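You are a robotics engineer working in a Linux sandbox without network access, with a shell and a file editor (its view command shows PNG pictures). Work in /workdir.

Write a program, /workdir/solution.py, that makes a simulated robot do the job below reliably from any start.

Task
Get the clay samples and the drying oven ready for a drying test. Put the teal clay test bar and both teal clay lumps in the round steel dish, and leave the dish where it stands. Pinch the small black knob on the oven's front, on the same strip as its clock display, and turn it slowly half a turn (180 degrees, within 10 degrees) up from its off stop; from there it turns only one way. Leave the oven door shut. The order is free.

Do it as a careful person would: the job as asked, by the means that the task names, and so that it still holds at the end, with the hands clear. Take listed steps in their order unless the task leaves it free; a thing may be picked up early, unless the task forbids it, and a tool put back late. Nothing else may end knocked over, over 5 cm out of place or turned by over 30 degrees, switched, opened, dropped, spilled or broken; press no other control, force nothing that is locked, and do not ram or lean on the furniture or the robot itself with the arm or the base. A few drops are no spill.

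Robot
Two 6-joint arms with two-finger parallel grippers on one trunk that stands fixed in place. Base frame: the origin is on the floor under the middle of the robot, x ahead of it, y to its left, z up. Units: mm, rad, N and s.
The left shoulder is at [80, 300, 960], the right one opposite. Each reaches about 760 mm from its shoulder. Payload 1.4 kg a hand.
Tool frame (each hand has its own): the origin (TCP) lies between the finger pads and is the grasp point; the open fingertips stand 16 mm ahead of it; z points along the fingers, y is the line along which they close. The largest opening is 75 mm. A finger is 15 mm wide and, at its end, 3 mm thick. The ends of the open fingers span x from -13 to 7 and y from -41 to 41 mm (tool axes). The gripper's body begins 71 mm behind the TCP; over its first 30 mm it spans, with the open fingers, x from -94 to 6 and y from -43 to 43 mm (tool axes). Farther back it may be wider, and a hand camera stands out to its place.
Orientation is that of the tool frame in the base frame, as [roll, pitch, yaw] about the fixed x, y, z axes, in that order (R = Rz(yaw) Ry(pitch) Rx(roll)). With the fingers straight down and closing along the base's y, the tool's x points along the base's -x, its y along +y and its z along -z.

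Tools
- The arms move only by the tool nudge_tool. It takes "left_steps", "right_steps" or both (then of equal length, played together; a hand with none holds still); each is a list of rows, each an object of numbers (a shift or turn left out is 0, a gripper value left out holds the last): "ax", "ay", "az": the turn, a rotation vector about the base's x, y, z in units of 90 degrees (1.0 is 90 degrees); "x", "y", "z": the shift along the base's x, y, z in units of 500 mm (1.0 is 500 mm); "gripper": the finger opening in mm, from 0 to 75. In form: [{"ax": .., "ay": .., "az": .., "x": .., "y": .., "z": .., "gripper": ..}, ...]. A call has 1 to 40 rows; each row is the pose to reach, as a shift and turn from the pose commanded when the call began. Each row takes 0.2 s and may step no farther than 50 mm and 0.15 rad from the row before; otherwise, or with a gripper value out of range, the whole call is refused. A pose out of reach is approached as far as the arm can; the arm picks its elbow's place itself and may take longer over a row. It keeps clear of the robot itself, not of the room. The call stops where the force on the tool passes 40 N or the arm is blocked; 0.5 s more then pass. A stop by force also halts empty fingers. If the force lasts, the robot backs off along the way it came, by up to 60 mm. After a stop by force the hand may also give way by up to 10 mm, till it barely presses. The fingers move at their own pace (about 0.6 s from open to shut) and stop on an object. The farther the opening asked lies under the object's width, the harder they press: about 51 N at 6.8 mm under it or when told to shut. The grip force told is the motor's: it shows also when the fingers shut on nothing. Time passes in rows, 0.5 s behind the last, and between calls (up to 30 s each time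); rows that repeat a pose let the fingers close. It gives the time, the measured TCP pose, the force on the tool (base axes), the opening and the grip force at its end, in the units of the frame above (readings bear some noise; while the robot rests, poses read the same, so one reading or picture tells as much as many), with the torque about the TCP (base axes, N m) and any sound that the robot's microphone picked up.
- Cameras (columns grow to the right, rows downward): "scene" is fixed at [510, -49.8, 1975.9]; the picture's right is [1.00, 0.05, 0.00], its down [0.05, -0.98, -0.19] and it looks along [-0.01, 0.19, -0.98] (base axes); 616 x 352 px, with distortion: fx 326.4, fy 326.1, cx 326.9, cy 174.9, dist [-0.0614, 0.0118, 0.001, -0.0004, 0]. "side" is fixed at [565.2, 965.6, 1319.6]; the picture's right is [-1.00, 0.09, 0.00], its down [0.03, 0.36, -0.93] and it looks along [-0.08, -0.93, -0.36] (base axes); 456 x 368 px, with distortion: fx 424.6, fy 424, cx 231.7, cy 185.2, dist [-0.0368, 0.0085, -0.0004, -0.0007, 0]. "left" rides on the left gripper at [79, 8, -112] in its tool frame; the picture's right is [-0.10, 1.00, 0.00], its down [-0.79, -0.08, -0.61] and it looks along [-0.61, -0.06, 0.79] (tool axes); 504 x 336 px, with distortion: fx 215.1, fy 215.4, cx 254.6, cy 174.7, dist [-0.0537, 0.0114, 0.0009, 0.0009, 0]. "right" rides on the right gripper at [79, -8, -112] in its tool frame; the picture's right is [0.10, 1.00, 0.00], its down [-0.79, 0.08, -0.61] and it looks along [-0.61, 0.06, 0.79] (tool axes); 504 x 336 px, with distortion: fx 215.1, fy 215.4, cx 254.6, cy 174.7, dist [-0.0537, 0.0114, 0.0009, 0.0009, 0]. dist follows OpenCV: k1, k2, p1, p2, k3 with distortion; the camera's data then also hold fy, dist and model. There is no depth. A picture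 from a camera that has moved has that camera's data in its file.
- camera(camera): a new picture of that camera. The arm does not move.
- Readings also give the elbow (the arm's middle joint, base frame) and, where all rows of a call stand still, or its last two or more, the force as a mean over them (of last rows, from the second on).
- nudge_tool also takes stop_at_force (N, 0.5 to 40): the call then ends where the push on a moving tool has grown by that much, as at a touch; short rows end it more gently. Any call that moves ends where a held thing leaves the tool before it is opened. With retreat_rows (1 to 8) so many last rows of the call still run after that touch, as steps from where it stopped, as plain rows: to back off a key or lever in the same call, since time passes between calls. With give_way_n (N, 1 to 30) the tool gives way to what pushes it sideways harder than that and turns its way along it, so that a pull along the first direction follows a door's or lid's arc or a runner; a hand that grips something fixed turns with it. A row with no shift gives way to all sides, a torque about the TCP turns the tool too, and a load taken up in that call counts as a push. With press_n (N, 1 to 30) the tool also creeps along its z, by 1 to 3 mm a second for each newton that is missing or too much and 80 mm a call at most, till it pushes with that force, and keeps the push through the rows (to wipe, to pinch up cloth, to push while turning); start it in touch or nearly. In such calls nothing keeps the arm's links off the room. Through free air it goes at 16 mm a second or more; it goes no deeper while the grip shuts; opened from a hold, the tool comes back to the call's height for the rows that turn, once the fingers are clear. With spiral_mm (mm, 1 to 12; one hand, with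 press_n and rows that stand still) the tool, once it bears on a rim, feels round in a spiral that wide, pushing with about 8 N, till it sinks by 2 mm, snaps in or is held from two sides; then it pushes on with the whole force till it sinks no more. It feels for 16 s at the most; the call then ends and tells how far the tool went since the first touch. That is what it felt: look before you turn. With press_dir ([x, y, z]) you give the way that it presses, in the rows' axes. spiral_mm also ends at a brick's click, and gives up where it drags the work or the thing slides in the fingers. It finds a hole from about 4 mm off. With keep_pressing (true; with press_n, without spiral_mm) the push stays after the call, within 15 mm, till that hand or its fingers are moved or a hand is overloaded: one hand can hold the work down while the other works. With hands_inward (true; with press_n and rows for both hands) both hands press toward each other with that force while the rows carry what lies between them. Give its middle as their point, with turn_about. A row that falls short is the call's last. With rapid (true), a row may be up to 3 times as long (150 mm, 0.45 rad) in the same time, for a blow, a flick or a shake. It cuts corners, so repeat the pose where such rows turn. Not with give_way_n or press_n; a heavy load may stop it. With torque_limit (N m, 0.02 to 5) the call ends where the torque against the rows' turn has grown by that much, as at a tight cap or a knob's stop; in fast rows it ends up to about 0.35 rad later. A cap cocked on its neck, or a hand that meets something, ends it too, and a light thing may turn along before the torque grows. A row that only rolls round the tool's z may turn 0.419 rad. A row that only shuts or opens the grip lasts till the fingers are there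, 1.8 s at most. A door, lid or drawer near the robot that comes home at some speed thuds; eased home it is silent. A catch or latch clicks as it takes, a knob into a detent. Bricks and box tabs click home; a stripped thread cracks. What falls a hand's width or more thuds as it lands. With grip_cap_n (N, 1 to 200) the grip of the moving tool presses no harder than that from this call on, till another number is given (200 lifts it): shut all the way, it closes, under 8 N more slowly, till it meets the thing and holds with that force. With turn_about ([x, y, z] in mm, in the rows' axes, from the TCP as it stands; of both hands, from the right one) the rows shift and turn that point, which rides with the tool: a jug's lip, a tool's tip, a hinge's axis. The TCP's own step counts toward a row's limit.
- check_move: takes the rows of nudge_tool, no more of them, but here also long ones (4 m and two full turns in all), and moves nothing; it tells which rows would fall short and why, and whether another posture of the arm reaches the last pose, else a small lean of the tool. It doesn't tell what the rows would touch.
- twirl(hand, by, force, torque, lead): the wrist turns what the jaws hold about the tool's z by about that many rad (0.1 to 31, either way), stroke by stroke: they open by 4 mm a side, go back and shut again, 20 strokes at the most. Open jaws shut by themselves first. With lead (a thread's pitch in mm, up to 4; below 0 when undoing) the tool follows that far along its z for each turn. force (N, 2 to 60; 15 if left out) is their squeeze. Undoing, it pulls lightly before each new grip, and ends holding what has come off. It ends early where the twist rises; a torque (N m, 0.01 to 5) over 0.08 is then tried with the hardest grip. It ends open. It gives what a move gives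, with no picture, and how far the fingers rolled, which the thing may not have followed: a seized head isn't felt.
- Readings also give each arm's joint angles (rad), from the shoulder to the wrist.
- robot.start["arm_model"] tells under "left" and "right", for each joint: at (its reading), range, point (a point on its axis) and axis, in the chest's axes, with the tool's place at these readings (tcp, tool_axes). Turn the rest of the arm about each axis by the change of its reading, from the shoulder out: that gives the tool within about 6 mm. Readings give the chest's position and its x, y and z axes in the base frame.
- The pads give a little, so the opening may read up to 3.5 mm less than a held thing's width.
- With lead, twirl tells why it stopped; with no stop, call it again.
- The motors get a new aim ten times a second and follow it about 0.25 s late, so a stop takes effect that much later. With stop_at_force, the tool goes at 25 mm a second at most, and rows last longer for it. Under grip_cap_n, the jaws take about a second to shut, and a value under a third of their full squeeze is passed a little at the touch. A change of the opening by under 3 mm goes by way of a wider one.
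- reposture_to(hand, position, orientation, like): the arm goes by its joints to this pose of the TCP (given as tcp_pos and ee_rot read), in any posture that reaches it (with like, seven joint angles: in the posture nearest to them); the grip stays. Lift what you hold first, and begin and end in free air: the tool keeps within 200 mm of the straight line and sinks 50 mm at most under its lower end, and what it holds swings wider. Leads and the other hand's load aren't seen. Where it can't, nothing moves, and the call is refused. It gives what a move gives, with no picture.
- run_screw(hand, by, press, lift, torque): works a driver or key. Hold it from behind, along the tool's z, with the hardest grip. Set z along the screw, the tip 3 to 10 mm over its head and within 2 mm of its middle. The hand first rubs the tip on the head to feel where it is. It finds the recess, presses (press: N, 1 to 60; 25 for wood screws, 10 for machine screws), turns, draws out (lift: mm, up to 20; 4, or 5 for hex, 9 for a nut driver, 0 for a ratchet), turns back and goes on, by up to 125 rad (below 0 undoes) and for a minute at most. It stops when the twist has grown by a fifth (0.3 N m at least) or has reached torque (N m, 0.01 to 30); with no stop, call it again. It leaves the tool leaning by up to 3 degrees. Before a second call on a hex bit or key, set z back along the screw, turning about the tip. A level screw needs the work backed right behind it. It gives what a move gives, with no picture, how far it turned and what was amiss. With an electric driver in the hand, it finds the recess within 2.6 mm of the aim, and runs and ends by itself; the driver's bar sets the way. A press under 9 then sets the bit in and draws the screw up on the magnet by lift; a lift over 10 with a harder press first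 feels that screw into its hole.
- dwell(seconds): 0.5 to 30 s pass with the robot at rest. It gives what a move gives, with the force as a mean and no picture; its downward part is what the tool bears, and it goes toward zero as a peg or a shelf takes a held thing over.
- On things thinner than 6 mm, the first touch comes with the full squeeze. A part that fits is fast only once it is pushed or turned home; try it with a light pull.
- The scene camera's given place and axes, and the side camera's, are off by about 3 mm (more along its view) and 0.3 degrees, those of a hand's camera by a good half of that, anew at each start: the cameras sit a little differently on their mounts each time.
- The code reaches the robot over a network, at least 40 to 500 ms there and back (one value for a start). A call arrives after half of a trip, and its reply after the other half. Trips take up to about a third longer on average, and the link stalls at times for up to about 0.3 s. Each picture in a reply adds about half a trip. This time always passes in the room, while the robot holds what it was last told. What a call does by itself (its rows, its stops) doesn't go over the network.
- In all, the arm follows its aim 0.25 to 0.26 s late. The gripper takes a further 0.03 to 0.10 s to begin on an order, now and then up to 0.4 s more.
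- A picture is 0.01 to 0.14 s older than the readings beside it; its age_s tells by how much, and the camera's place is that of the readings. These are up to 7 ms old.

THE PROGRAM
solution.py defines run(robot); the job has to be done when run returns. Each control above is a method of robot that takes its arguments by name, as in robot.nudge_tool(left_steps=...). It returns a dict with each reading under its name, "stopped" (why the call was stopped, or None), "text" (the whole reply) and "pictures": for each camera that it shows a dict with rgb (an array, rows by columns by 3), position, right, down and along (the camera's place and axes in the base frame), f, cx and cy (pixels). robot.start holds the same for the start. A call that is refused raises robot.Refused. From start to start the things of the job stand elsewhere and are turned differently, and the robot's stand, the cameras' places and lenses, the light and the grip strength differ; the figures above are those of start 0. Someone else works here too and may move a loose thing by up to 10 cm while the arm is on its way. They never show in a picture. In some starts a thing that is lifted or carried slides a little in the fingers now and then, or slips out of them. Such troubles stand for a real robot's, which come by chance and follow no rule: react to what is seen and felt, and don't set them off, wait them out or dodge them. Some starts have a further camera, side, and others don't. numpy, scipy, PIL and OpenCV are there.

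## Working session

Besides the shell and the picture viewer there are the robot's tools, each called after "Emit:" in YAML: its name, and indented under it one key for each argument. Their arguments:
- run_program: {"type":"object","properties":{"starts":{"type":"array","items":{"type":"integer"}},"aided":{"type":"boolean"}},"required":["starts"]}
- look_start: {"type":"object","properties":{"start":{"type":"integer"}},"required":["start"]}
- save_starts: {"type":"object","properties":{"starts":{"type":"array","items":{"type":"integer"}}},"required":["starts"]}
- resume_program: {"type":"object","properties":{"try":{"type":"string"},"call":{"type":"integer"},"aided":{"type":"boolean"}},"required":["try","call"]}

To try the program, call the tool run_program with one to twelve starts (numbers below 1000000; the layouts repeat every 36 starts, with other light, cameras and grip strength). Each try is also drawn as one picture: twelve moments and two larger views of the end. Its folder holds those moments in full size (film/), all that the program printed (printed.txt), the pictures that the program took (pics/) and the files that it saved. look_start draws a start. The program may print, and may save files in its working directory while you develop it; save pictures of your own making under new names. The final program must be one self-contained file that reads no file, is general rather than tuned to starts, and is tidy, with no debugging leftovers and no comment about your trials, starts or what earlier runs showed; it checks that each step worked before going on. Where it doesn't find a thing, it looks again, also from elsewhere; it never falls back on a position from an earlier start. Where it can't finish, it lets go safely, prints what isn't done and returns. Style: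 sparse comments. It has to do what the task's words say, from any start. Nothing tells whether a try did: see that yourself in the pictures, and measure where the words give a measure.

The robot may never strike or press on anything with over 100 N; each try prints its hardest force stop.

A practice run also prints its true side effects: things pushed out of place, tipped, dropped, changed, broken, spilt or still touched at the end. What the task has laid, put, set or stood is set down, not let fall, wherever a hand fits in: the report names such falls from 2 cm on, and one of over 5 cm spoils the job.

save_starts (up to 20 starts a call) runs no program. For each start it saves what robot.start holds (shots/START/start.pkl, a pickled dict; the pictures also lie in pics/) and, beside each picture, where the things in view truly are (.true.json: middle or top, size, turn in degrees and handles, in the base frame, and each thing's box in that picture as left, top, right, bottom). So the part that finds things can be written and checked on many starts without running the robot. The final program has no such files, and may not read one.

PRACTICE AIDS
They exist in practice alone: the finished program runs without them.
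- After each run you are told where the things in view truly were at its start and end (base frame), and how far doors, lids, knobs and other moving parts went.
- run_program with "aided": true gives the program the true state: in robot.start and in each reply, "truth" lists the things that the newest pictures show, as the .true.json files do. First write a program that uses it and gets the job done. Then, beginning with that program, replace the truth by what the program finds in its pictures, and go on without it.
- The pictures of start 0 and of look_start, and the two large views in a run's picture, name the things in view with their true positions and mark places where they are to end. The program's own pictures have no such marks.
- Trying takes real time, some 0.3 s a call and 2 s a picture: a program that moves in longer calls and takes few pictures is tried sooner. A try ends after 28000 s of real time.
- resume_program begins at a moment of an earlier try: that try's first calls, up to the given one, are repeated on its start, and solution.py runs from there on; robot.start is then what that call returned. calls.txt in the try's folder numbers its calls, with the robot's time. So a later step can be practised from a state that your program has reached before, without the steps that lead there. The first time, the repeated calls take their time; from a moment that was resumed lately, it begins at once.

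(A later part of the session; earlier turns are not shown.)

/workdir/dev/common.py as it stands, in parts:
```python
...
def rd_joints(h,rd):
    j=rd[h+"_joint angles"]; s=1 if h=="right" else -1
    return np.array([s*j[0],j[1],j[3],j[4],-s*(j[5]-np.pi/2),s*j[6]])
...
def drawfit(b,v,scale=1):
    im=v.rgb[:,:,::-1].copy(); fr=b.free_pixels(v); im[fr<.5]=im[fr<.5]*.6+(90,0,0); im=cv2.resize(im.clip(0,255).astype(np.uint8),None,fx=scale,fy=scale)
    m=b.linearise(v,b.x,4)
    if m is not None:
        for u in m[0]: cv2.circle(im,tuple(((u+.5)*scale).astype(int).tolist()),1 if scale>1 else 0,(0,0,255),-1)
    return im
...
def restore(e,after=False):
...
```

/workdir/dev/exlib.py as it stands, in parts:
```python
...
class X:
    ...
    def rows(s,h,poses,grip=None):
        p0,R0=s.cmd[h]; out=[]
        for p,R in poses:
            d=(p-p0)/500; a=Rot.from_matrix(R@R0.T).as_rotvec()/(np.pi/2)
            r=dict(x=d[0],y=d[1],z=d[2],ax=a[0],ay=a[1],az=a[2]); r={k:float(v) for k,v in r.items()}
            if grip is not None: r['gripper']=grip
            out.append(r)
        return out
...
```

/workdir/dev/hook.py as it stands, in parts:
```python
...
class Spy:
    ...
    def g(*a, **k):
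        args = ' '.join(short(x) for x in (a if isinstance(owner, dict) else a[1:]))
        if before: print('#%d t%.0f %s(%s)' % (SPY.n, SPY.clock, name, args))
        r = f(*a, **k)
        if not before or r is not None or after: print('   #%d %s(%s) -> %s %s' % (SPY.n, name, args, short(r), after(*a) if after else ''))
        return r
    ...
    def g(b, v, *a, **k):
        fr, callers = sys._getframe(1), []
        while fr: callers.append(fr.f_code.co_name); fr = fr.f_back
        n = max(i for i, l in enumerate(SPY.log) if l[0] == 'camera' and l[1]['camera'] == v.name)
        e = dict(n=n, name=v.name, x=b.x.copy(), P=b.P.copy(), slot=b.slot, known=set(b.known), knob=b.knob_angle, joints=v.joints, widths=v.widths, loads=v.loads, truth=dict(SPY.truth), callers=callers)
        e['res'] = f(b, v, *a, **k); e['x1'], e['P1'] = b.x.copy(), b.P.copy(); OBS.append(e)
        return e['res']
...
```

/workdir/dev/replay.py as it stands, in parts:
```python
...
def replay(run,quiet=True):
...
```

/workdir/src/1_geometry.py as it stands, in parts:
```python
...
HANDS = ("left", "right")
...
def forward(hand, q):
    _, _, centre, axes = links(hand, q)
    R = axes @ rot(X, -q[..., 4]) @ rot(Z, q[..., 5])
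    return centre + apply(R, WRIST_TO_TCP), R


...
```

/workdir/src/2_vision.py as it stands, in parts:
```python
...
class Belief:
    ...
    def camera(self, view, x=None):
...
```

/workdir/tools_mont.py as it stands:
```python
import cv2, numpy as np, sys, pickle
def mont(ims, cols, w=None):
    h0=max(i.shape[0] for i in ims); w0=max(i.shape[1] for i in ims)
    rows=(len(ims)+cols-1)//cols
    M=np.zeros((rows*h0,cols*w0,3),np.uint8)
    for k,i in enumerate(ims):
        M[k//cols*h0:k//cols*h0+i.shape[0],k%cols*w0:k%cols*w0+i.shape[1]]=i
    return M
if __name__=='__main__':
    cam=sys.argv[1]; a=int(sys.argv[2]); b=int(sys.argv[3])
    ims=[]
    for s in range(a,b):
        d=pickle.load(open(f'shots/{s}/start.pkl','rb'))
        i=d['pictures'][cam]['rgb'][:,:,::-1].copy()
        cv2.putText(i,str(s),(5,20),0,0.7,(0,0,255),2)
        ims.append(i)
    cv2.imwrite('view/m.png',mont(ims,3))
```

View /workdir/runs/022_start27/film.png

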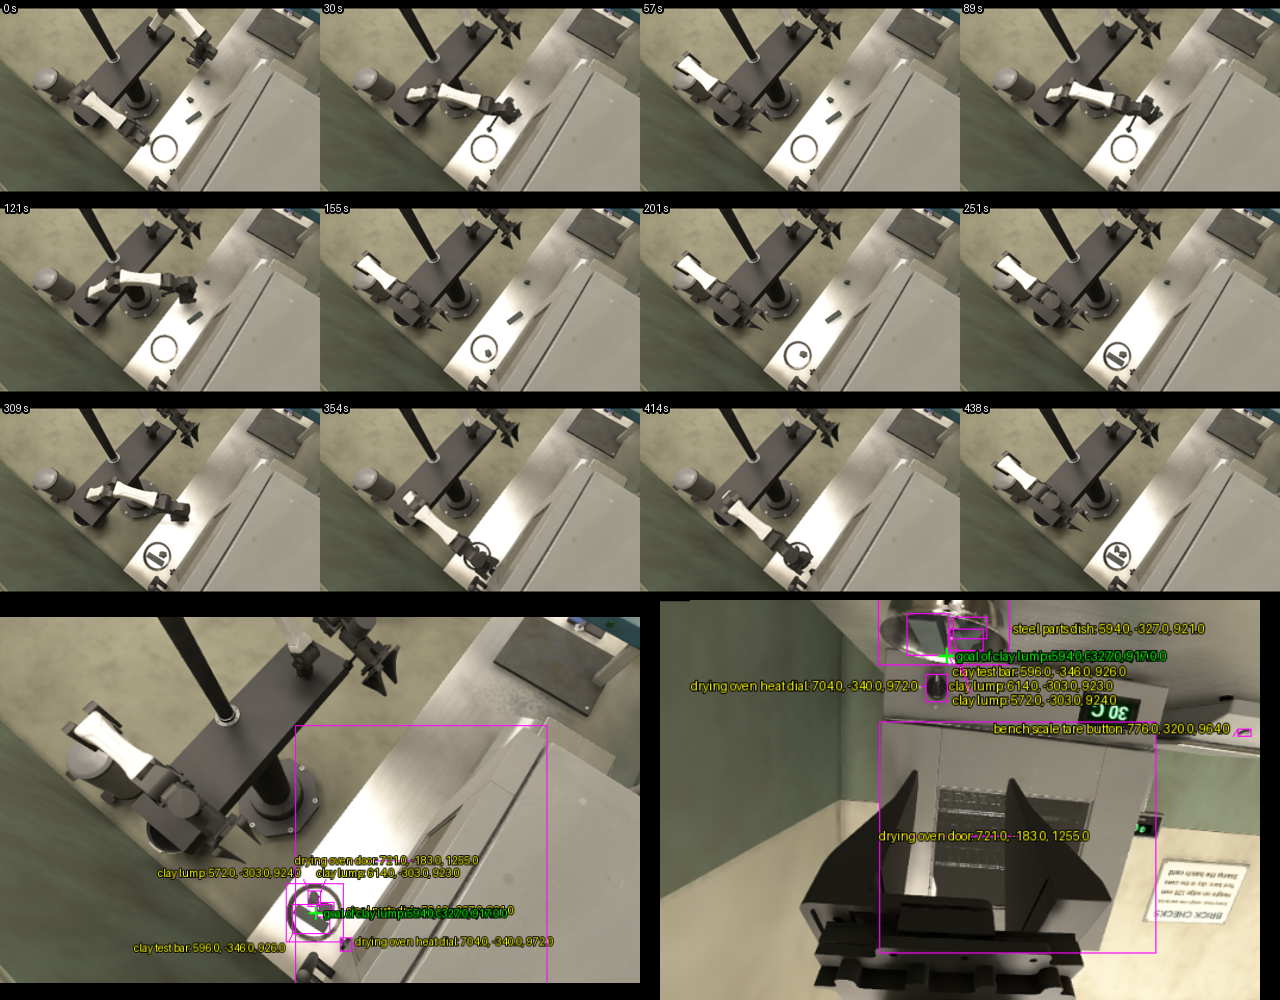

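```bash
cd /workdir && cat > /tmp/t3.py <<'E'
import sys; sys.path.insert(0,'/workdir/dev')
from common import *
log=pickle.load(open('/workdir/runs/022_start27/log.pkl','rb'))
for n in list(range(113,127))+list(range(136,152)):
    name,kw,rd=log[n]
    if name!='nudge_tool': print(n,name); continue
    t=[t for t in rd['truth'] if 'bar' in t['name']]
    q=rd_joints('right',rd); rows=kw['right_steps']
    print(n,np.array(rd['right_tcp_pos']),np.degrees(q).round(1),t and (t[0]['centre'],t[0]['yaw'],t[0].get('tilt')),rd['right_gripper_width'],'lastrow',(500*np.array([rows[-1][k] for k in 'xyz'])).round(0))
print([k for k in log[119][2]]); print(log[119][2]['pictures'].keys())
print(np.array([[r[k]*500 for k in 'xyz'] for r in log[119][1]['right_steps']]).round(0).T)
print(np.array([[r[k]*500 for k in 'xyz'] for r in log[117][1]['right_steps']]).round(0).T)
E
python3 /tmp/t3.py; grep "observe(view:right" runs/022_start27/trace.txt | sed 's/observe(view:right)//' | cut -c1-150
```

```text
113 [650.1 -14.2 912.3] [ 21.6  64.9  32.1  38.3  27.2 -45.1] ([640.0, -31.0, 912.0], -108.0, 0) 55.6 lastrow [-2. -0. -5.]
114 [654.6  -9.5 916.1] [ 21.9  65.   32.   36.4  27.  -45.4] ([641.0, -26.0, 916.0], -109.0, 17) 29.9 lastrow [0. 0. 0.]
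115 [655.   -9.7 919.1] [ 21.9  65.8  29.7  38.1  26.8 -45.2] ([637.0, -27.0, 917.0], -109.0, 17) 29.9 lastrow [15.  6. 53.]
116 camera
117 [ 598.3 -251.2  971.2] [ -1.7  33.   73.4  36.   34.5 -54.3] ([588.0, -267.0, 972.0], -121.0, 14) 29.9 lastrow [ -54. -243.   56.]
118 camera
119 [644.2 -14.5 910.7] [ 21.9  65.7  29.8  41.6  26.8 -44.9] ([643.0, -26.0, 941.0], -109.0, 18) 29.9 lastrow [ 51. 244. -61.]
120 [647.3 -12.8 923.1] [ 21.9  64.9  29.5  40.9  26.9 -44.8] ([631.0, -30.0, 921.0], -109.0, 16) 29.9 lastrow [-0. -0. 13.]
121 [646.7 -12.2 919.7] [ 22.   65.3  29.3  41.   26.8 -44.7] ([631.0, -30.0, 917.0], -109.0, 16) 29.9 lastrow [ -6.  -3. -23.]
122 [646.  -15.5 915.7] [ 21.7  64.9  30.6  40.7  26.8 -44.7] ([631.0, -30.0, 917.0], -109.0, 15) 29.9 lastrow [-2. -5. -6.]
123 [645.4 -12.8 919.2] [ 22.   64.7  30.4  40.7  26.8 -44.8] ([631.0, -30.0, 917.0], -109.0, 15) 29.9 lastrow [-2.  3. -1.]
124 [646.  -13.3 918.3] [ 21.9  65.3  29.5  41.3  26.9 -44.8] ([631.0, -30.0, 917.0], -109.0, 15) 29.9 lastrow [-0. -4. -5.]
125 [646.1 -15.3 917.4] [ 21.8  65.3  29.4  41.6  26.7 -45. ] ([633.0, -30.0, 912.0], -111.0, 0) 39.8 lastrow [0. 0. 0.]
126 [631.3 -37.  949.8] [ 20.2  58.2  34.8  45.1  27.9 -46.4] ([629.0, -31.0, 912.0], -108.0, 0) 39.8 lastrow [-10. -20.  63.]
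136 [618.6 -62.1 925.3] [ 18.3  59.7  34.1  51.4  27.9 -45. ] ([630.0, -30.0, 912.0], -108.0, 0) 43.9 lastrow [  1.   3. -11.]
137 [616.3 -63.5 916.1] [ 18.3  60.9  33.3  52.6  27.7 -45.2] ([628.0, -30.0, 912.0], -111.0, 0) 43.9 lastrow [-5. -1. -5.]
138 [618.  -60.8 912.5] [ 18.5  61.4  33.3  51.7  27.5 -44.3] ([627.0, -29.0, 912.0], -111.0, 0) 43.9 lastrow [ 3.  6. -2.]
139 [620.  -57.5 912. ] [ 18.8  63.2  29.8  53.2  27.3 -44. ] ([627.0, -29.0, 912.0], -111.0, 0) 43.7 lastrow [ 3.  6. -7.]
140 [619.6 -57.5 911.6] [ 18.8  62.5  31.4  52.2  27.3 -44.1] ([627.0, -29.0, 912.0], -111.0, 0) 43.9 lastrow [-0.  2. -6.]
141 [618.9 -57.  909. ] [ 18.8  63.5  29.8  53.4  27.6 -44.2] ([627.0, -29.0, 912.0], -111.0, 0) 43.9 lastrow [-1.  2. -5.]
142 [618.3 -57.1 908.2] [ 18.8  62.8  31.5  52.3  27.6 -44.2] ([627.0, -29.0, 912.0], -111.0, 0) 43.9 lastrow [-1.  1. -4.]
143 [621.  -56.1 911.6] [ 18.8  63.4  29.8  52.8  27.7 -44.5] ([627.0, -29.0, 912.0], -111.0, 0) 43.7 lastrow [2. 2. 6.]
144 [620.2 -44.  911.1] [ 19.9  62.5  32.3  49.9  27.6 -44.4] ([621.0, -14.0, 916.0], -108.0, 13) 29.6 lastrow [0. 0. 0.]
145 [617.6 -44.5 913.7] [ 20.   63.   30.3  52.1  27.6 -44.4] ([616.0, -15.0, 916.0], -108.0, 13) 29.6 lastrow [ 3.  1. 42.]
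146 camera
147 [ 563.1 -342.4  987.9] [-2.1 24.7 79.6 35.2 -6.5 -6.5] ([591.0, -343.0, 992.0], 180.0, 11) 29.4 lastrow [ -48. -304.   80.]
148 camera
149 [ 572.5 -341.6  982.8] [-1.9 26.1 79.2 33.2 -6.8 -6.5] ([600.0, -345.0, 988.0], 179.0, 11) 29.4 lastrow [ 11.   4. -19.]
150 [ 573.6 -342.1  975.6] [-1.9 26.6 79.9 32.2 -7.  -6.6] ([601.0, -345.0, 981.0], 179.0, 11) 29.4 lastrow [ -2.   0. -12.]
151 [ 570.7 -342.1  963.4] [-1.8 27.1 81.5 31.3 -7.3 -6.8] ([598.0, -345.0, 967.0], 179.0, 12) 29.4 lastrow [ -3.   0. -13.]
['stopped', 'clock', 'left_tcp_pos', 'left_ee_rot', 'left_ft_force', 'left_moment', 'left_gripper_width', 'left_finger_force', 'left_joint angles', 'left_elbow', 'right_tcp_pos', 'right_ee_rot', 'right_ft_force', 'right_moment', 'right_gripper_width', 'right_finger_force', 'right_joint angles', 'right_elbow', "right joints allow a turn about the tool's z of", 'chest position', 'chest axes', 'truth', 'pictures']
dict_keys([])
[[ -1.   1.  -4.   2.   6.   9.  13.  18.  22.  29.  36.  37.  40.  46.  50.  50.  50.  51.]
 [  7.  17.  20.  33.  50.  69.  90. 113. 136. 153. 170. 188. 204. 217. 227. 234. 240. 244.]
 [  8.  -6.  20.   8.   7.   7.   6.   5.   2. -14. -28. -33. -34. -43. -52. -60. -61. -61.]]
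[[  -3.   -0.   -3.   -6.  -11.  -13.  -16.  -25.  -32.  -38.  -40.  -44.  -49.  -52.  -55.  -51.  -49.  -54.]
 [  -7.  -11.  -17.  -27.  -40.  -54.  -73.  -91. -108. -128. -150. -171. -190. -207. -221. -229. -233. -243.]
 [   8.   12.   18.   26.   36.   37.   37.   47.   62.   68.   70.   71.   69.   70.   70.   52.   44.   56.]]
   #10  -> {bar:0.95 dish:0.91 oven:0.99} off [-0.6 -3.3  3.2 -3.   1.6 -2.4] tcp [-2.  -1.5 12.5]
   #12  -> {bar:0.85 dish:0.81 firs:1.00 oven:0.94} off [ 0.2 -3.6  4.  -3.8  1.4 -1.5] tcp [-2.7  4.3 11.3]
   #14  -> {bar:0.92 firs:1.00 oven:0.94} off [ 0.4 -3.8  4.  -4.   0.9 -1.4] tcp [ 2.   7.9 21.5]
   #30  -> {bar:0.30 firs:0.00 oven:0.50} off [ 0.2 -3.5  4.  -4.5  1.1 -2. ] tcp [ 5.   6.6 20.6]
   #37  -> {bar:0.25 firs:0.11 oven:0.56} off [ 0.  -3.3  4.  -4.3  1.4 -1.9] tcp [ 4.4  5.6 17.7]
   #40  -> {} off [ 0.  -3.4  4.  -4.3  1.4 -1.9] tcp [ 3.7  5.4 18.1]
   #54  -> {bar:0.98 firs:1.00 oven:0.90} off [ 0.3 -3.9  4.  -4.7  1.  -1.9] tcp [ 3.6  6.3 26.2]
   #70  -> {bar:0.90 firs:1.00 oven:0.98 seco:1.00} off [ 0.5 -3.2  4.2 -4.1  1.3 -0.9] tcp [-2.2  8.2 11.8]
   #87  -> {bar:0.62 dish:0.88 oven:0.93} off [ 0.  -2.8  3.9 -4.   1.3 -2. ] tcp [3.8 2.8 9.7]
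   #102  -> {bar:0.97 oven:0.93} off [ 0.4 -2.8  4.  -4.2  1.  -1.9] tcp [ 0.7  6.7 14.1]
   #118  -> {dish:0.23 firs:1.00 oven:0.90 seco:0.93} off [ 0.  -3.4  4.3 -4.9  1.1 -1.9] tcp [ 0.3  2.5 14.7]
   #131  -> {} off [ 0.  -3.3  4.2 -4.8  1.3 -1.9] tcp [ 6.9  5.1 17.3]
   #148  -> {dish:0.93 firs:1.00 oven:0.97} off [-0.2 -3.3  4.1 -4.9  1.3 -1.8] tcp [ 1.2  0.9 11.8]
   #192  -> {oven:0.99 seco:1.00} off [ 0.  -3.3  4.5 -4.6  1.4 -1.6] tcp [ 3.2  4.8 10.7]
   #207  -> {bar:1.00 dish:0.94 firs:1.00 oven:0.70} off [ 0.1 -3.1  4.5 -4.4  1.5 -1.8] tcp [3.2 4.3 6.3]
   #225  -> {dish:0.91 firs:1.00 oven:0.90} off [-0.2 -3.4  4.5 -4.9  1.1 -1.8] tcp [-3.5 -0.3 16.9]
   #227  -> {dish:0.90 firs:0.96 oven:0.93} off [ 0.  -3.3  4.4 -4.9  1.  -2. ] tcp [-3.1  1.3 16. ]
   #237  -> {dish:0.87 firs:0.98 oven:0.74} off [-0.2 -3.3  4.4 -4.9  1.2 -1.8] tcp [-1.3 -0.5 16. ]
   #239  -> {dish:0.91 firs:1.00 oven:0.93} off [-0.2 -3.2  4.3 -4.9  1.1 -1.9] tcp [-2.6 -0.9 16.3]
   #250  -> {dish:0.83 firs:0.98 oven:0.88} off [-0.3 -3.3  4.5 -5.   1.4 -1.5] tcp [-1.1 -0.5 16.1]
   #252  -> {dish:0.77 firs:0.98 oven:0.93} off [-0.3 -3.3  4.3 -5.   1.1 -1.9] tcp [-2.7 -1.6 16.3]
   #263  -> {dish:0.81 firs:0.96 oven:0.77} off [-0.3 -3.2  4.4 -5.   1.2 -1.8] tcp [-0.8 -1.1 15.6]
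   #265  -> {dish:0.81 firs:1.00 oven:0.95} off [-0.2 -3.1  4.2 -5.   1.  -1.8] tcp [-2.3 -1.2 16.2]
   #275  -> {dish:0.84 firs:1.00 oven:0.77} off [-0.3 -3.1  4.3 -5.   1.1 -1.8] tcp [-0.4 -0.9 15.4]
   #277  -> {dish:0.90 firs:0.96 oven:0.95} off [-0.2 -3.   4.1 -5.1  1.1 -1.9] tcp [-1.7 -1.1 16.1]
   #288  -> {dish:0.87 firs:0.98 oven:0.76} off [-0.3 -3.1  4.3 -4.9  1.2 -1.8] tcp [-0.3 -0.7 15.3]
```

```bash
cd /workdir && cat > dev/t_fit.py <<'E'
from common import *
run=sys.argv[1]; ims=[]
for n in map(int,sys.argv[2:]):
    e=[e for e in replay(run) if e['n']==n][0]
    b,v=restore(e); a=drawfit(b,v); b,v=restore(e,True); c=drawfit(b,v)
    ims.append(np.hstack([a,c]))
    print(n,{k:b[k] for k in b.known},'cam',b.camera(v)[0],'play',np.degrees(b[v.name+' play']) if v.name in HANDS else '', 'mount',b[v.name+' mount'] if v.name in HANDS else '')
cv2.imwrite('/workdir/dev/o.png',cv2.resize(np.vstack(ims),None,fx=1.4,fy=1.4))
E
cd dev && python3 t_fit.py 022_start27 14 30 54
```

```text
14 {'first lump': array([558.3 ,  45.18,   0.  ,   0.  ,   0.  ]), 'second lump': array([572.76, 203.71,   0.  ,   0.  ,   0.  ]), 'oven': array([ 716.52, -339.62,   -0.  ,    0.  ,    0.  ]), 'dish': array([ 603.52, -272.1 ,    0.  ,    0.  ,    0.  ]), 'bar': array([639.06, -29.89,   1.24,   0.  ,   0.  ])} cam [ 563.12 -180.53 1027.08] play [ 0.3  -0.08 -0.03 -0.01 -0.09  0.07] mount [ 0.61  0.18 -0.61  0.    0.   -0.  ]
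30 {'first lump': array([558.06,  46.41,  -0.  ,   0.  ,   0.  ]), 'second lump': array([578.51, 205.19,  -0.  ,   0.  ,   0.  ]), 'oven': array([ 716.92, -340.08,   -0.  ,    0.  ,    0.  ]), 'dish': array([ 602.49, -273.25,    0.  ,    0.  ,    0.  ]), 'bar': array([631.18, -26.49,   1.22,   0.  ,   0.  ])} cam [ 562.67 -183.19 1028.66] play [ 0.08  0.08 -0.07 -0.25  0.02 -0.32] mount [ 0.65 -0.02 -0.58  0.    0.   -0.  ]
54 {'first lump': array([559.54,  43.64,  -0.  ,   0.  ,   0.  ]), 'second lump': array([579.21, 205.08,  -0.  ,   0.  ,   0.  ]), 'oven': array([ 717.81, -339.98,   -0.  ,    0.  ,    0.  ]), 'dish': array([ 603.03, -273.7 ,    0.  ,    0.  ,    0.  ]), 'bar': array([643.44, -32.03,   1.26,   0.  ,   0.  ])} cam [ 579.13 -174.77 1020.4 ] play [ 0.21 -0.24 -0.21 -0.15 -0.23 -0.05] mount [ 0.46  0.87 -0.43  0.    0.   -0.  ]
```

View /workdir/dev/o.png

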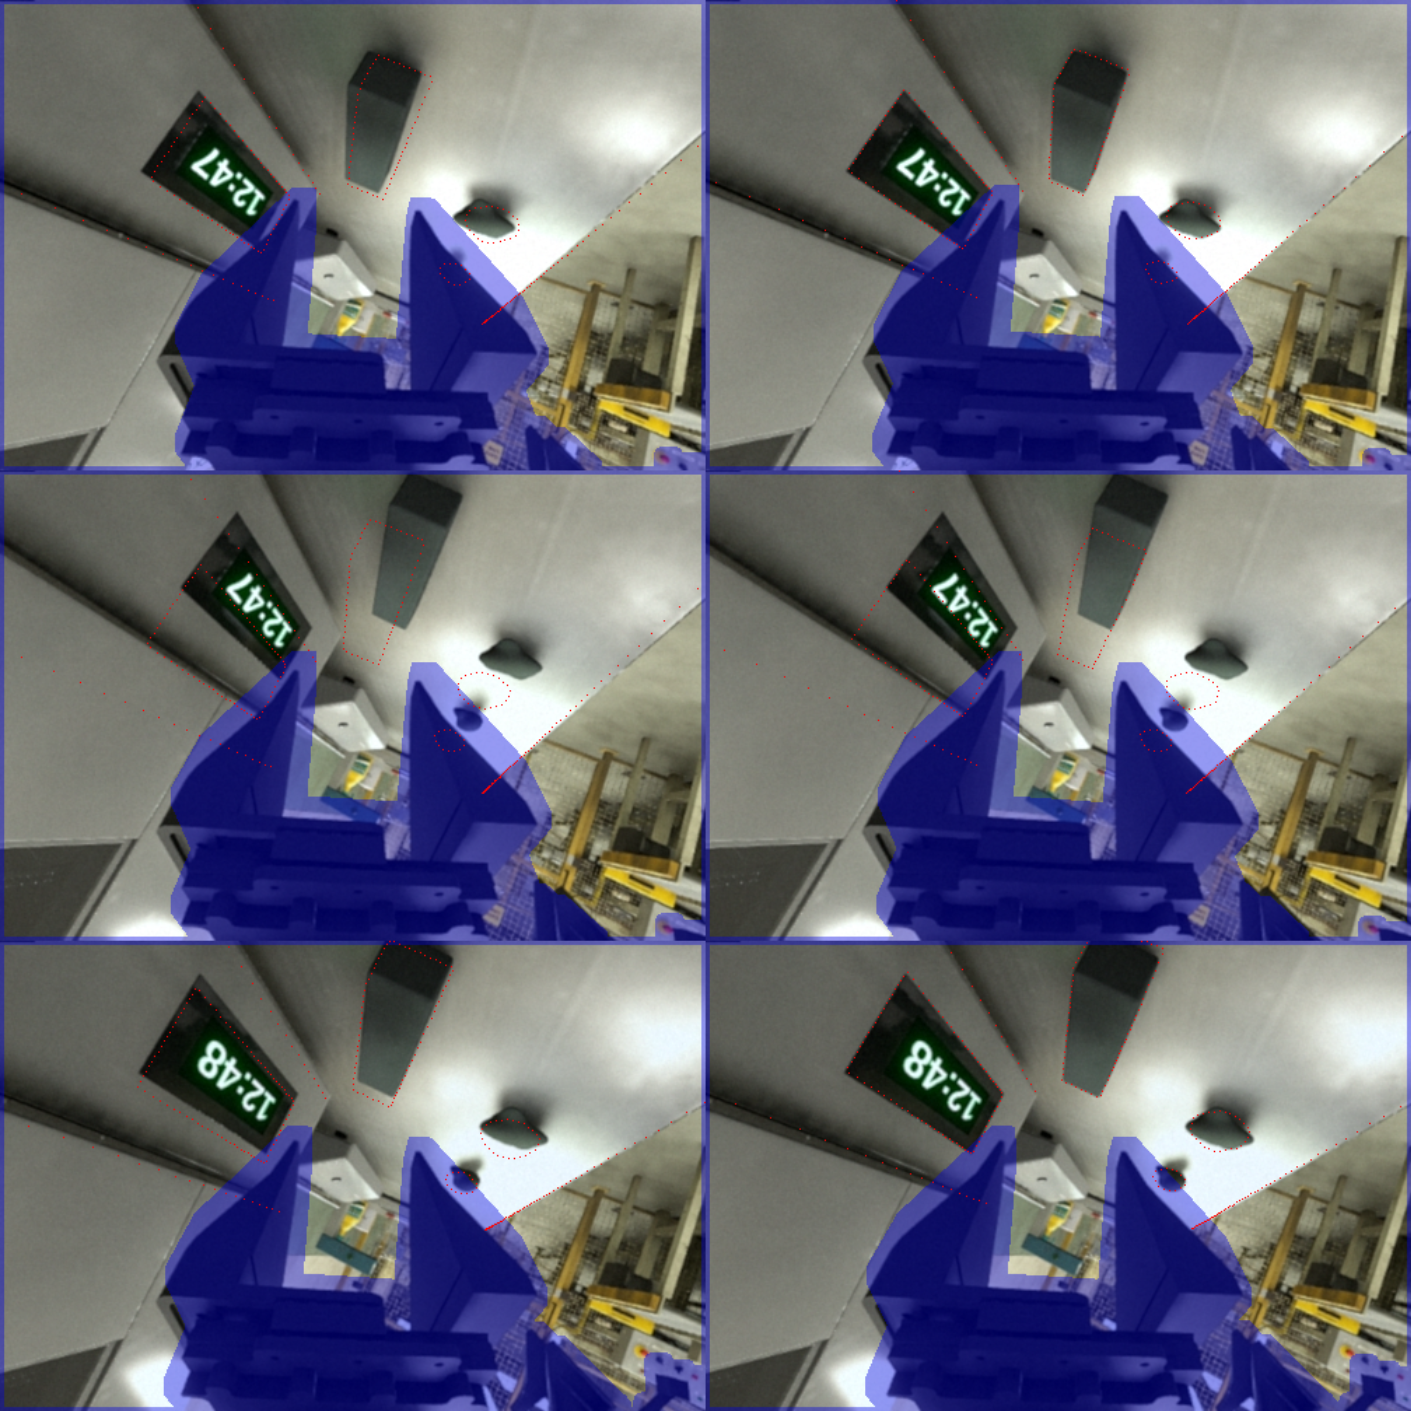

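```bash
cd /workdir && cat > dev/t_still.py <<'E'
from common import *
for d in sorted(glob.glob('/workdir/runs/%s*'%sys.argv[1])):
    log=pickle.load(open(d+'/log.pkl','rb')); out=[]
    for n,(name,kw,rd) in enumerate(log):
        if 'left_tcp_pos' in rd and name!='camera': st=rd
        if name=='camera' and kw['camera'] in HANDS:
            h=kw['camera']; pic=rd['pictures'][h]; q=rd_joints(h,st); p,R=forward(h,q)
            c=(np.array(pic['position'])-p)@R-(79,8 if h=='left' else -8,-112)
            out.append((n,c,np.degrees(q[2]),pic.get('age_s'),rd.get('clock',0)-st['clock']))
    med=np.median([o[1] for o in out],0)
    for o in out:
        if np.linalg.norm((o[1]-med)[[0,2]])>float(sys.argv[2]): print(d[14:],o[0],o[1]-med,'elbow %.1f'%o[2],o[3])
print([k for k in rd]); print([k for k in log[14][2]], [k for k in log[14][2]['pictures'].get('right',{})])
E
cd dev; python3 t_still.py 022 3; python3 t_still.py 019 3 | head -20
```

```text
['stopped', 'taken', 'truth', 'pictures']
['stopped', 'taken', 'truth', 'pictures'] ['position', 'right', 'down', 'along', 'f', 'cx', 'cy', 'fy', 'dist', 'model', 'age_s', 'rgb']
['stopped', 'taken', 'truth', 'pictures']
['stopped', 'clock', 'left_tcp_pos', 'left_ee_rot', 'left_ft_force', 'left_moment', 'left_gripper_width', 'left_finger_force', 'left_joint angles', 'left_elbow', 'right_tcp_pos', 'right_ee_rot', 'right_ft_force', 'right_moment', 'right_gripper_width', 'right_finger_force', 'right_joint angles', 'right_elbow', "right joints allow a turn about the tool's z of", 'chest position', 'chest axes', 'truth', 'pictures'] []
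```

```bash
cd /workdir/dev; python3 t_still.py 022_start27 0 | head -32; cat > /tmp/t4.py <<'E'
import sys; sys.path.insert(0,'/workdir/dev')
from common import *
log=pickle.load(open('/workdir/runs/022_start27/log.pkl','rb'))
for n in (13,14,15,16,29,30,31,32,36,37,38,39,40,41,53,54,55):
    name,kw,rd=log[n]
    if name=='nudge_tool': print(n,rd['clock'],np.array(rd['right_tcp_pos']),np.array(rd['right_joint angles']).round(3),rd['right_ft_force'],rd['right_moment'])
    else: print(n,rd.get('taken'))
E
python3 /tmp/t4.py; sed -n 13,16p ../runs/022_start27/calls.txt | cut -c1-200
```

```text
022_start27 10 [ 0.14  0.26 -0.01] elbow 74.5 0.086
022_start27 12 [-0.23  0.25 -0.51] elbow 66.5 0.088
022_start27 14 [-0.03 -1.43 -0.64] elbow 28.7 0.069
022_start27 30 [-1.3  -2.1  -1.18] elbow 30.3 0.08
022_start27 37 [ 0.33 -1.42 -0.92] elbow 31.2 0.089
022_start27 40 [ 0.   -0.52 -0.06] elbow 33.4 0.095
022_start27 54 [-0.07 -0.98 -0.23] elbow 35.6 0.09
022_start27 70 [-0.1  -0.44  0.26] elbow 41.0 0.088
022_start27 87 [-0.05  0.23 -0.07] elbow 39.6 0.081
022_start27 102 [ 0.19 -0.77 -0.  ] elbow 41.8 0.088
022_start27 118 [ 0.43 -0.7  -0.46] elbow 73.4 0.075
022_start27 131 [ 1.49 -0.33  1.02] elbow 27.6 0.087
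022_start27 148 [-0.15  0.06  0.01] elbow 79.6 0.08
022_start27 167 [ 1.   -0.01 -0.01] elbow 54.2 0.092
022_start27 169 [1.12 0.1  0.  ] elbow 48.9 0.077
022_start27 171 [1.24 0.61 0.07] elbow 96.5 0.092
022_start27 192 [-1.07  0.13 -0.69] elbow 42.0 0.078
022_start27 207 [0.03 0.66 0.32] elbow 37.1 0.075
022_start27 225 [0.16 0.39 0.83] elbow 78.4 0.066
022_start27 227 [-0.54  0.3   0.06] elbow 77.3 0.065
022_start27 237 [-0.13 -0.05  0.64] elbow 70.4 0.081
022_start27 239 [ 0.24 -0.23  0.51] elbow 76.6 0.065
022_start27 250 [0.23 0.   0.15] elbow 69.7 0.069
022_start27 252 [-0.05 -0.27  0.04] elbow 77.0 0.076
022_start27 263 [0.48 0.29 0.49] elbow 70.0 0.066
022_start27 265 [-0.17  0.28  0.09] elbow 77.4 0.087
022_start27 275 [ 0.18 -0.08 -0.18] elbow 70.1 0.094
022_start27 277 [-0.16  0.83 -0.01] elbow 76.6 0.081
022_start27 288 [-0.09  0.47  0.77] elbow 69.6 0.079
['stopped', 'taken', 'truth', 'pictures']
['stopped', 'taken', 'truth', 'pictures'] ['position', 'right', 'down', 'along', 'f', 'cx', 'cy', 'fy', 'dist', 'model', 'age_s', 'rgb']
13 24.1 [609.3 -65.8 963.8] [ 0.38  1.    0.    0.5   1.03  1.3  -0.83] [5.1, 0.9, 3.8] [-0.09, 0.11, -0.02]
14 
15 25.5 [613.8 -65.7 957.7] [ 0.38  0.99  0.    0.55  0.98  1.29 -0.84] [-1.2, -0.4, 0.0] [-0.02, -0.04, -0.02]
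16 26.5 [614.4 -65.1 960.1] [ 0.38  1.    0.    0.53  0.99  1.29 -0.84] [10.6, 4.5, 0.5] [-0.03, 0.06, -0.12]
29 49.2 [604.4 -67.7 964.1] [ 0.38  0.98  0.    0.53  1.04  1.3  -0.83] [-3.2, -1.5, -0.4] [-0.01, 0.11, -0.01]
30 
31 51.1 [608.8 -66.  965.2] [ 0.38  1.01  0.    0.48  1.05  1.29 -0.83] [-0.4, -1.3, 0.9] [-0.06, 0.03, -0.07]
32 51.9 [608.8 -65.8 965.4] [ 0.38  1.01  0.    0.47  1.05  1.29 -0.83] [6.3, 1.9, 2.3] [-0.06, 0.08, -0.03]
36 63.6 [605.9 -67.9 958.5] [ 0.38  0.98  0.    0.55  1.02  1.29 -0.82] [9.0, 2.3, 2.7] [-0.09, 0.1, -0.06]
37 
38 65.3 [604.3 -59.9 970.3] [ 0.39  0.95  0.    0.58  0.98  1.31 -0.81] [8.1, 2.6, 1.5] [-0.04, 0.07, 0.07]
39 66.2 [603.3 -57.1 967.7] [ 0.4   0.95  0.    0.58  0.98  1.32 -0.79] [0.4, -0.8, -0.1] [-0.03, -0.01, 0.07]
40 
41 68.2 [613.2 -50.4 942.2] [ 0.41  1.    0.    0.6   0.91  1.32 -0.79] [-1.1, -1.7, 1.6] [-0.02, 0.06, 0.07]
53 88.7 [619.6 -52.5 970.2] [ 0.36  0.95  0.    0.62  0.87  1.18 -0.82] [2.8, 1.1, 3.6] [-0.04, 0.09, -0.03]
54 
55 90.5 [616.8 -56.  946.6] [ 0.35  0.97  0.    0.65  0.87  1.16 -0.84] [-7.2, -2.0, -1.1] [0.0, -0.03, -0.05]
13 24.1 s nudge_tool
14 24.2 s camera
15 25.5 s nudge_tool
16 26.5 s nudge_tool
```

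```bash
cd /workdir && cat > solution.py <<'E'
import numpy as np
def run(robot):
    def show(tag,rd):
        t=[t for t in rd['truth'] if 'bar' in t['name']]
        print(tag,rd.get('clock'),rd.get('right_tcp_pos'),rd.get('right_joint angles'),rd.get('right_ft_force'),t and t[0]['centre'])
    show('start',robot.start)
    for i in range(10): show('dwell',robot.dwell(seconds=0.5))
    for i in range(8): show('cam',robot.camera(camera='right'))
E
```

```text
(no output)
```

Emit:
resume_program:
  try: "022_start27"
  call: 119
  aided: true

```text
start 27: the program ran to its end; ended at 199 s after 18 calls; force stops 0; side effects: dish was pushed out of place; test bar is still touched; picture: runs/023_start27/film.png
truly, at the start (base frame, mm): clay test bar middle [634.0, -34.0, 912.0], turned -108.0 degrees; steel parts dish middle [601.0, -274.0, 921.0], turned -119.0 degrees; clay lump middle [557.0, 45.0, 909.0], turned 166.0 degrees; clay lump middle [579.0, 203.0, 910.0], turned 65.0 degrees; drying oven heat dial middle [704.0, -340.0, 972.0], turned to 0.0 degrees (shut 0.0, open 270.0); bench scale tare button middle [776.0, 320.0, 964.0], slid to -0.0 (shut 0.0, open 2.0)
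truly, at the end (base frame, mm): clay test bar middle [635.0, -28.0, 917.0], turned -109.0 degrees; steel parts dish middle [593.0, -322.0, 921.0], turned -72.0 degrees; clay lump middle [616.0, -301.0, 923.0], turned -173.0 degrees; clay lump middle [579.0, 203.0, 910.0], turned 65.0 degrees; drying oven heat dial middle [704.0, -340.0, 972.0], turned to 0.0 degrees (shut 0.0, open 270.0); bench scale tare button middle [776.0, 320.0, 964.0], slid to -0.0 (shut 0.0, open 2.0); drying oven door middle [721.0, -183.0, 1255.0], turned to 0.0 degrees (shut 0.0, open 110.0)
truly, parts that move: drying oven heat dial turns from 0 (shut) to 270 (open) degrees: 0 at the start, 0 to 0 on the way, 0 at the end; bench scale tare button slides from 0 (shut) to 2 (open) mm: -0 at the start, -0 to -0 on the way, -0 at the end; drying oven door turns from 0 (shut) to 110 (open) degrees: 0 at the start, 0 to 0 on the way, 0 at the end
start 187.4 [644.3, -14.7, 910.7] [0.382, 1.147, 0.0, 0.52, 0.726, 1.103, -0.784] [5.7, 0.9, -0.6] [643.0, -26.0, 941.0]
dwell 188.5 [649.9, -11.8, 919.1] [0.382, 1.147, 0.0, 0.508, 0.7, 1.101, -0.784] [9.9, 4.5, 2.0] [635.0, -29.0, 917.0]
dwell 189.6 [650.0, -11.7, 919.1] [0.382, 1.147, 0.0, 0.51, 0.7, 1.101, -0.784] [9.5, 2.2, 1.3] [635.0, -29.0, 917.0]
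dwell 190.6 [650.0, -11.6, 919.1] [0.382, 1.147, 0.0, 0.51, 0.698, 1.101, -0.784] [10.1, 2.9, 0.3] [635.0, -29.0, 917.0]
dwell 191.7 [650.0, -11.6, 919.1] [0.382, 1.145, 0.0, 0.51, 0.698, 1.101, -0.784] [9.7, 3.2, 2.0] [635.0, -29.0, 917.0]
dwell 192.7 [650.0, -11.6, 919.1] [0.382, 1.145, 0.0, 0.51, 0.698, 1.101, -0.784] [10.2, 3.2, 1.9] [635.0, -29.0, 917.0]
dwell 193.8 [650.0, -11.5, 919.1] [0.382, 1.145, 0.0, 0.51, 0.698, 1.101, -0.784] [9.6, 3.5, 0.7] [635.0, -28.0, 917.0]
dwell 194.8 [650.1, -11.5, 919.1] [0.382, 1.145, 0.0, 0.511, 0.696, 1.101, -0.784] [9.2, 3.6, 1.4] [635.0, -28.0, 917.0]
dwell 195.9 [650.1, -11.5, 919.1] [0.382, 1.145, 0.0, 0.511, 0.696, 1.101, -0.784] [9.7, 2.8, 2.2] [635.0, -28.0, 917.0]
dwell 196.9 [650.1, -11.4, 919.1] [0.382, 1.145, 0.0, 0.511, 0.696, 1.101, -0.784] [8.7, 2.1, 2.5] [635.0, -28.0, 917.0]
dwell 198.0 [650.1, -11.4, 919.1] [0.382, 1.145, 0.0, 0.511, 0.696, 1.101, -0.784] [7.8, 3.2, 1.5] [635.0, -28.0, 917.0]
cam None None None None [635.0, -28.0, 917.0]
cam None None None None [635.0, -28.0, 917.0]
cam None None None None [635.0, -28.0, 917.0]
cam None None None None [635.0, -28.0, 917.0]
cam None None None None [635.0, -28.0, 917.0]
cam None None None None [635.0, -28.0, 917.0]
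cam None None None None [635.0, -28.0, 917.0]
cam None None None None [635.0, -28.0, 917.0]
```

```bash
cd /workdir && cat > solution.py <<'E'
import numpy as np
def run(robot):
    def cam():
        rd=robot.camera(camera='right'); p=rd['pictures']['right']; g=np.asarray(p['rgb'],float)
        m=(g[...,1]>150)&(g[...,1]>g[...,0]+25)&(g[...,1]>g[...,2]+15); m[:,230:]=0; m[200:]=0
        print('  cam',np.round(p['position'],1),np.round(p['along'],3),p['age_s'],'digits',np.argwhere(m).mean(0).round(1))
    def show(tag,rd): print(tag,rd.get('clock'),rd.get('right_tcp_pos'),rd.get('right_joint angles'),rd.get('right_ft_force'))
    show('start',robot.start)
    for i in range(8): cam()
    for i in range(4): show('dwell',robot.dwell(seconds=0.5)); cam()
E
```

```text
(no output)
```

Emit:
resume_program:
  try: "022_start27"
  call: 29

```text
start 27: the program ran to its end; ended at 55 s after 16 calls; force stops 0; side effects: none; picture: runs/024_start27/film.png
truly, at the start (base frame, mm): clay test bar middle [634.0, -34.0, 912.0], turned -108.0 degrees; steel parts dish middle [601.0, -274.0, 921.0], turned -119.0 degrees; clay lump middle [557.0, 45.0, 909.0], turned 166.0 degrees; clay lump middle [579.0, 203.0, 910.0], turned 65.0 degrees; drying oven heat dial middle [704.0, -340.0, 972.0], turned to 0.0 degrees (shut 0.0, open 270.0); bench scale tare button middle [776.0, 320.0, 964.0], slid to -0.0 (shut 0.0, open 2.0)
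truly, at the end (base frame, mm): clay test bar middle [634.0, -34.0, 912.0], turned -108.0 degrees; steel parts dish middle [601.0, -274.0, 921.0], turned -119.0 degrees; clay lump middle [557.0, 45.0, 909.0], turned 166.0 degrees; clay lump middle [579.0, 203.0, 910.0], turned 65.0 degrees; drying oven heat dial middle [704.0, -340.0, 972.0], turned to 0.0 degrees (shut 0.0, open 270.0); drying oven door middle [721.0, -183.0, 1255.0], turned to 0.0 degrees (shut 0.0, open 110.0); bench scale tare button middle [776.0, 320.0, 964.0], slid to -0.0 (shut 0.0, open 2.0)
truly, parts that move: drying oven heat dial turns from 0 (shut) to 270 (open) degrees: 0 at the start, 0 to 0 on the way, 0 at the end; bench scale tare button slides from 0 (shut) to 2 (open) mm: -0 at the start, -0 to -0 on the way, -0 at the end; drying oven door turns from 0 (shut) to 110 (open) degrees: 0 at the start, 0 to 0 on the way, 0 at the end
start 49.2 [604.5, -67.7, 964.2] [0.38, 0.981, 0.0, 0.529, 1.037, 1.297, -0.831] [-2.7, -2.1, -0.7]
  cam [ 556.5 -185.6 1014.3] [ 0.356  0.882 -0.308] 0.07 digits [103.3 188.9]
  cam [ 558.1 -185.  1016.6] [ 0.36   0.884 -0.299] 0.093 digits [ 98.5 186.9]
  cam [ 558.7 -184.9 1017.4] [ 0.362  0.884 -0.295] 0.082 digits [ 99.3 188.7]
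  cam [ 558.7 -184.9 1017.2] [ 0.361  0.884 -0.296] 0.062 digits [101.5 187. ]
  cam [ 558.8 -185.  1017.1] [ 0.361  0.884 -0.296] 0.075 digits [105.6 184.7]
  cam [ 559.3 -185.2 1017.6] [ 0.363  0.884 -0.295] 0.075 digits [109.2 182.8]
  cam [ 559.6 -184.6 1018.5] [ 0.363  0.885 -0.292] 0.088 digits [109.1 182.7]
  cam [ 559.8 -184.4 1018.1] [ 0.363  0.885 -0.291] 0.078 digits [109.6 181.8]
dwell 51.0 [608.5, -65.9, 968.0] [0.38, 0.984, 0.0, 0.513, 1.026, 1.297, -0.831] [5.5, 0.6, 2.4]
  cam [ 558.7 -184.9 1014.6] [ 0.36   0.884 -0.3  ] 0.081 digits [140.9 156.4]
dwell 52.1 [608.5, -65.8, 967.8] [0.38, 0.984, 0.0, 0.515, 1.026, 1.297, -0.831] [4.1, 1.9, 2.7]
  cam [ 558.7 -184.9 1014.5] [ 0.36   0.884 -0.3  ] 0.094 digits [139.3 154.3]
dwell 53.3 [608.4, -65.8, 967.7] [0.38, 0.984, 0.0, 0.515, 1.026, 1.297, -0.831] [4.4, 1.8, 2.3]
  cam [ 558.7 -184.9 1014.4] [ 0.36   0.884 -0.3  ] 0.064 digits [139.4 154.1]
dwell 54.4 [608.4, -65.8, 967.6] [0.38, 0.984, 0.0, 0.515, 1.026, 1.297, -0.831] [4.2, 1.6, 3.2]
  cam [ 558.7 -184.8 1014.3] [ 0.359  0.884 -0.301] 0.077 digits [137.1 150.9]
```

```bash
cd /workdir && cat > dev/x_creep.py <<'E'
import numpy as np, cv2
HAND='right'
def run(robot):
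    P=[]
    def cam(t):
        p=robot.camera(camera=HAND)['pictures'][HAND]; P.append((t,cv2.cvtColor(np.asarray(p['rgb'],np.uint8),cv2.COLOR_RGB2GRAY),np.array(p['position'])))
    t0=robot.start['clock']; print(robot.start[HAND+'_joint angles']); cam(0)
    for i in range(5): rd=robot.dwell(seconds=0.5); cam(rd['clock']-t0)
    m=np.zeros_like(P[0][1]); m[:130]=1; m[:,:100]=1; m[:,400:]=1
    pts=cv2.goodFeaturesToTrack(P[-1][1],80,0.02,8,mask=m)
    for t,g,pos in P[:-1]:
        q,ok,_=cv2.calcOpticalFlowPyrLK(P[-1][1],g,pts,None,maxLevel=4); d=(q-pts)[ok==1]
        print('%.1f'%t,'flow',np.median(d,0).round(1),'p80',np.percentile(np.linalg.norm(d,axis=1),80).round(1),'given',(pos-P[-1][2]).round(1))
E
cp dev/x_creep.py solution.py
```

```text
(no output)
```

Emit:
resume_program:
  try: "022_start27"
  call: 9

```text
start 27: the program ran to its end; ended at 23 s after 11 calls; force stops 0; side effects: none; picture: runs/025_start27/film.png
truly, at the start (base frame, mm): clay test bar middle [634.0, -34.0, 912.0], turned -108.0 degrees; steel parts dish middle [601.0, -274.0, 921.0], turned -119.0 degrees; clay lump middle [557.0, 45.0, 909.0], turned 166.0 degrees; clay lump middle [579.0, 203.0, 910.0], turned 65.0 degrees; drying oven heat dial middle [704.0, -340.0, 972.0], turned to 0.0 degrees (shut 0.0, open 270.0); bench scale tare button middle [776.0, 320.0, 964.0], slid to -0.0 (shut 0.0, open 2.0)
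truly, at the end (base frame, mm): clay test bar middle [634.0, -34.0, 912.0], turned -108.0 degrees; steel parts dish middle [601.0, -274.0, 921.0], turned -119.0 degrees; clay lump middle [557.0, 45.0, 909.0], turned 166.0 degrees; clay lump middle [579.0, 203.0, 910.0], turned 65.0 degrees; drying oven heat dial middle [704.0, -340.0, 972.0], turned to 0.0 degrees (shut 0.0, open 270.0); drying oven door middle [721.0, -183.0, 1255.0], turned to 0.0 degrees (shut 0.0, open 110.0); bench scale tare button middle [776.0, 320.0, 964.0], slid to -0.0 (shut 0.0, open 2.0)
truly, parts that move: drying oven heat dial turns from 0 (shut) to 270 (open) degrees: 0 at the start, 0 to 0 on the way, 0 at the end; bench scale tare button slides from 0 (shut) to 2 (open) mm: -0 at the start, -0 to -0 on the way, -0 at the end; drying oven door turns from 0 (shut) to 110 (open) degrees: 0 at the start, 0 to 0 on the way, 0 at the end
[-0.101, 0.4, 0.0, 1.3, 0.841, 1.511, -0.084]
0.0 flow [-0.5  0.2] p80 1.7 given [-0.1  0.2 -0.1]
1.1 flow [-0.4  0.1] p80 1.3 given [-0.1  0.1  0. ]
2.3 flow [-0.4  0.1] p80 1.5 given [-0.1  0.1  0. ]
3.4 flow [-0.2  0.1] p80 0.6 given [-0.1  0.1  0. ]
4.5 flow [-0.1  0. ] p80 0.3 given [0. 0. 0.]
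```

Emit:
resume_program:
  try: "022_start27"
  call: 53

```text
start 27: the program ran to its end; ended at 94 s after 11 calls; force stops 0; side effects: none; picture: runs/026_start27/film.png
truly, at the start (base frame, mm): clay test bar middle [634.0, -34.0, 912.0], turned -108.0 degrees; steel parts dish middle [601.0, -274.0, 921.0], turned -119.0 degrees; clay lump middle [557.0, 45.0, 909.0], turned 166.0 degrees; clay lump middle [579.0, 203.0, 910.0], turned 65.0 degrees; drying oven heat dial middle [704.0, -340.0, 972.0], turned to 0.0 degrees (shut 0.0, open 270.0); bench scale tare button middle [776.0, 320.0, 964.0], slid to -0.0 (shut 0.0, open 2.0)
truly, at the end (base frame, mm): clay test bar middle [640.0, -31.0, 912.0], turned -108.0 degrees; steel parts dish middle [601.0, -274.0, 921.0], turned -119.0 degrees; clay lump middle [557.0, 45.0, 909.0], turned 166.0 degrees; clay lump middle [579.0, 203.0, 910.0], turned 65.0 degrees; drying oven heat dial middle [704.0, -340.0, 972.0], turned to 0.0 degrees (shut 0.0, open 270.0); drying oven door middle [721.0, -183.0, 1255.0], turned to 0.0 degrees (shut 0.0, open 110.0); bench scale tare button middle [776.0, 320.0, 964.0], slid to -0.0 (shut 0.0, open 2.0)
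truly, parts that move: drying oven heat dial turns from 0 (shut) to 270 (open) degrees: 0 at the start, 0 to 0 on the way, 0 at the end; bench scale tare button slides from 0 (shut) to 2 (open) mm: -0 at the start, -0 to -0 on the way, -0 at the end; drying oven door turns from 0 (shut) to 110 (open) degrees: 0 at the start, 0 to 0 on the way, 0 at the end
[0.361, 0.949, 0.0, 0.621, 0.874, 1.18, -0.824]
0.0 flow [3.4 0.7] p80 10.5 given [ 0.4 -0.2  2.8]
1.1 flow [0.4 0. ] p80 1.1 given [-0.1 -0.3  0.2]
2.3 flow [0.3 0. ] p80 0.9 given [-0.2 -0.3  0.1]
3.4 flow [0.2 0. ] p80 0.6 given [-0.2 -0.2 -0.1]
4.5 flow [ 0.2 -0. ] p80 0.4 given [-0.2 -0.2 -0.2]
```

Emit:
resume_program:
  try: "022_start27"
  call: 69

```text
start 27: the program ran to its end; ended at 120 s after 11 calls; force stops 0; side effects: none; picture: runs/027_start27/film.png
truly, at the start (base frame, mm): clay test bar middle [634.0, -34.0, 912.0], turned -108.0 degrees; steel parts dish middle [601.0, -274.0, 921.0], turned -119.0 degrees; clay lump middle [557.0, 45.0, 909.0], turned 166.0 degrees; clay lump middle [579.0, 203.0, 910.0], turned 65.0 degrees; drying oven heat dial middle [704.0, -340.0, 972.0], turned to 0.0 degrees (shut 0.0, open 270.0); bench scale tare button middle [776.0, 320.0, 964.0], slid to -0.0 (shut 0.0, open 2.0)
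truly, at the end (base frame, mm): clay test bar middle [640.0, -31.0, 912.0], turned -108.0 degrees; steel parts dish middle [601.0, -274.0, 921.0], turned -119.0 degrees; clay lump middle [557.0, 45.0, 909.0], turned 166.0 degrees; clay lump middle [579.0, 203.0, 910.0], turned 65.0 degrees; drying oven heat dial middle [704.0, -340.0, 972.0], turned to 0.0 degrees (shut 0.0, open 270.0); bench scale tare button middle [776.0, 320.0, 964.0], slid to -0.0 (shut 0.0, open 2.0); drying oven door middle [721.0, -183.0, 1255.0], turned to 0.0 degrees (shut 0.0, open 110.0)
truly, parts that move: drying oven heat dial turns from 0 (shut) to 270 (open) degrees: 0 at the start, 0 to 0 on the way, 0 at the end; bench scale tare button slides from 0 (shut) to 2 (open) mm: -0 at the start, -0 to -0 on the way, -0 at the end; drying oven door turns from 0 (shut) to 110 (open) degrees: 0 at the start, 0 to 0 on the way, 0 at the end
[0.627, 0.881, 0.0, 0.716, 0.962, 1.655, 0.115]
0.0 flow [ 0.1 -0.2] p80 0.7 given [ 0.1 -0.1  0.2]
1.1 flow [ 0.1 -0.1] p80 0.8 given [0.1 0.  0.2]
2.3 flow [ 0.1 -0.1] p80 0.3 given [0.1 0.  0.2]
3.4 flow [ 0.1 -0.1] p80 0.5 given [0.1 0.  0.1]
4.6 flow [ 0. -0.] p80 0.7 given [0.  0.  0.1]
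```

```bash
cd /workdir && cat > dev/mk_rows.py <<'E'
import pickle,sys
run,n,chunks=sys.argv[1],int(sys.argv[2]),eval(sys.argv[3])
kw=pickle.load(open(f'/workdir/runs/{run}/log.pkl','rb'))[n][1]
hand='left' if 'left_steps' in kw else 'right'
open('/workdir/solution.py','w').write('''import numpy as np
from scipy.spatial.transform import Rotation as Ro
ROWS=%r
def run(robot):
    H=%r
    P=np.array([[r[k] for k in 'xyz'] for r in ROWS]); R=Ro.from_rotvec(np.array([[r['a'+k] for k in 'xyz'] for r in ROWS])*np.pi/2)
    p0,R0,i=np.zeros(3),Ro.identity(),0
    def show(rd):
        T={t['name']:t for t in rd['truth']}
        print(i,rd.get('clock'),rd.get(H+'_tcp_pos'),rd.get(H+'_joint angles'),[(T[k]['centre'],T[k]['yaw']) for k in T if 'bar' in k or 'dish' in k])
    for j in %r:
        if j==0: show(robot.dwell(seconds=0.5)); continue
        rows=[dict(zip(('x','y','z','ax','ay','az'),np.r_[P[k]-p0,(R[k]*R0.inv()).as_rotvec()/(np.pi/2)].tolist())) for k in range(i,j)]
        rd=robot.nudge_tool(**{H+'_steps':rows}); p0,R0,i=P[j-1],R[j-1],j; show(rd)
'''%(kw[hand+'_steps'],hand,chunks))
E
python3 dev/mk_rows.py 022_start27 117 "[2,4,5,6,7,8,9,10,11,12,14,16,18]"
```

```text
(no output)
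```

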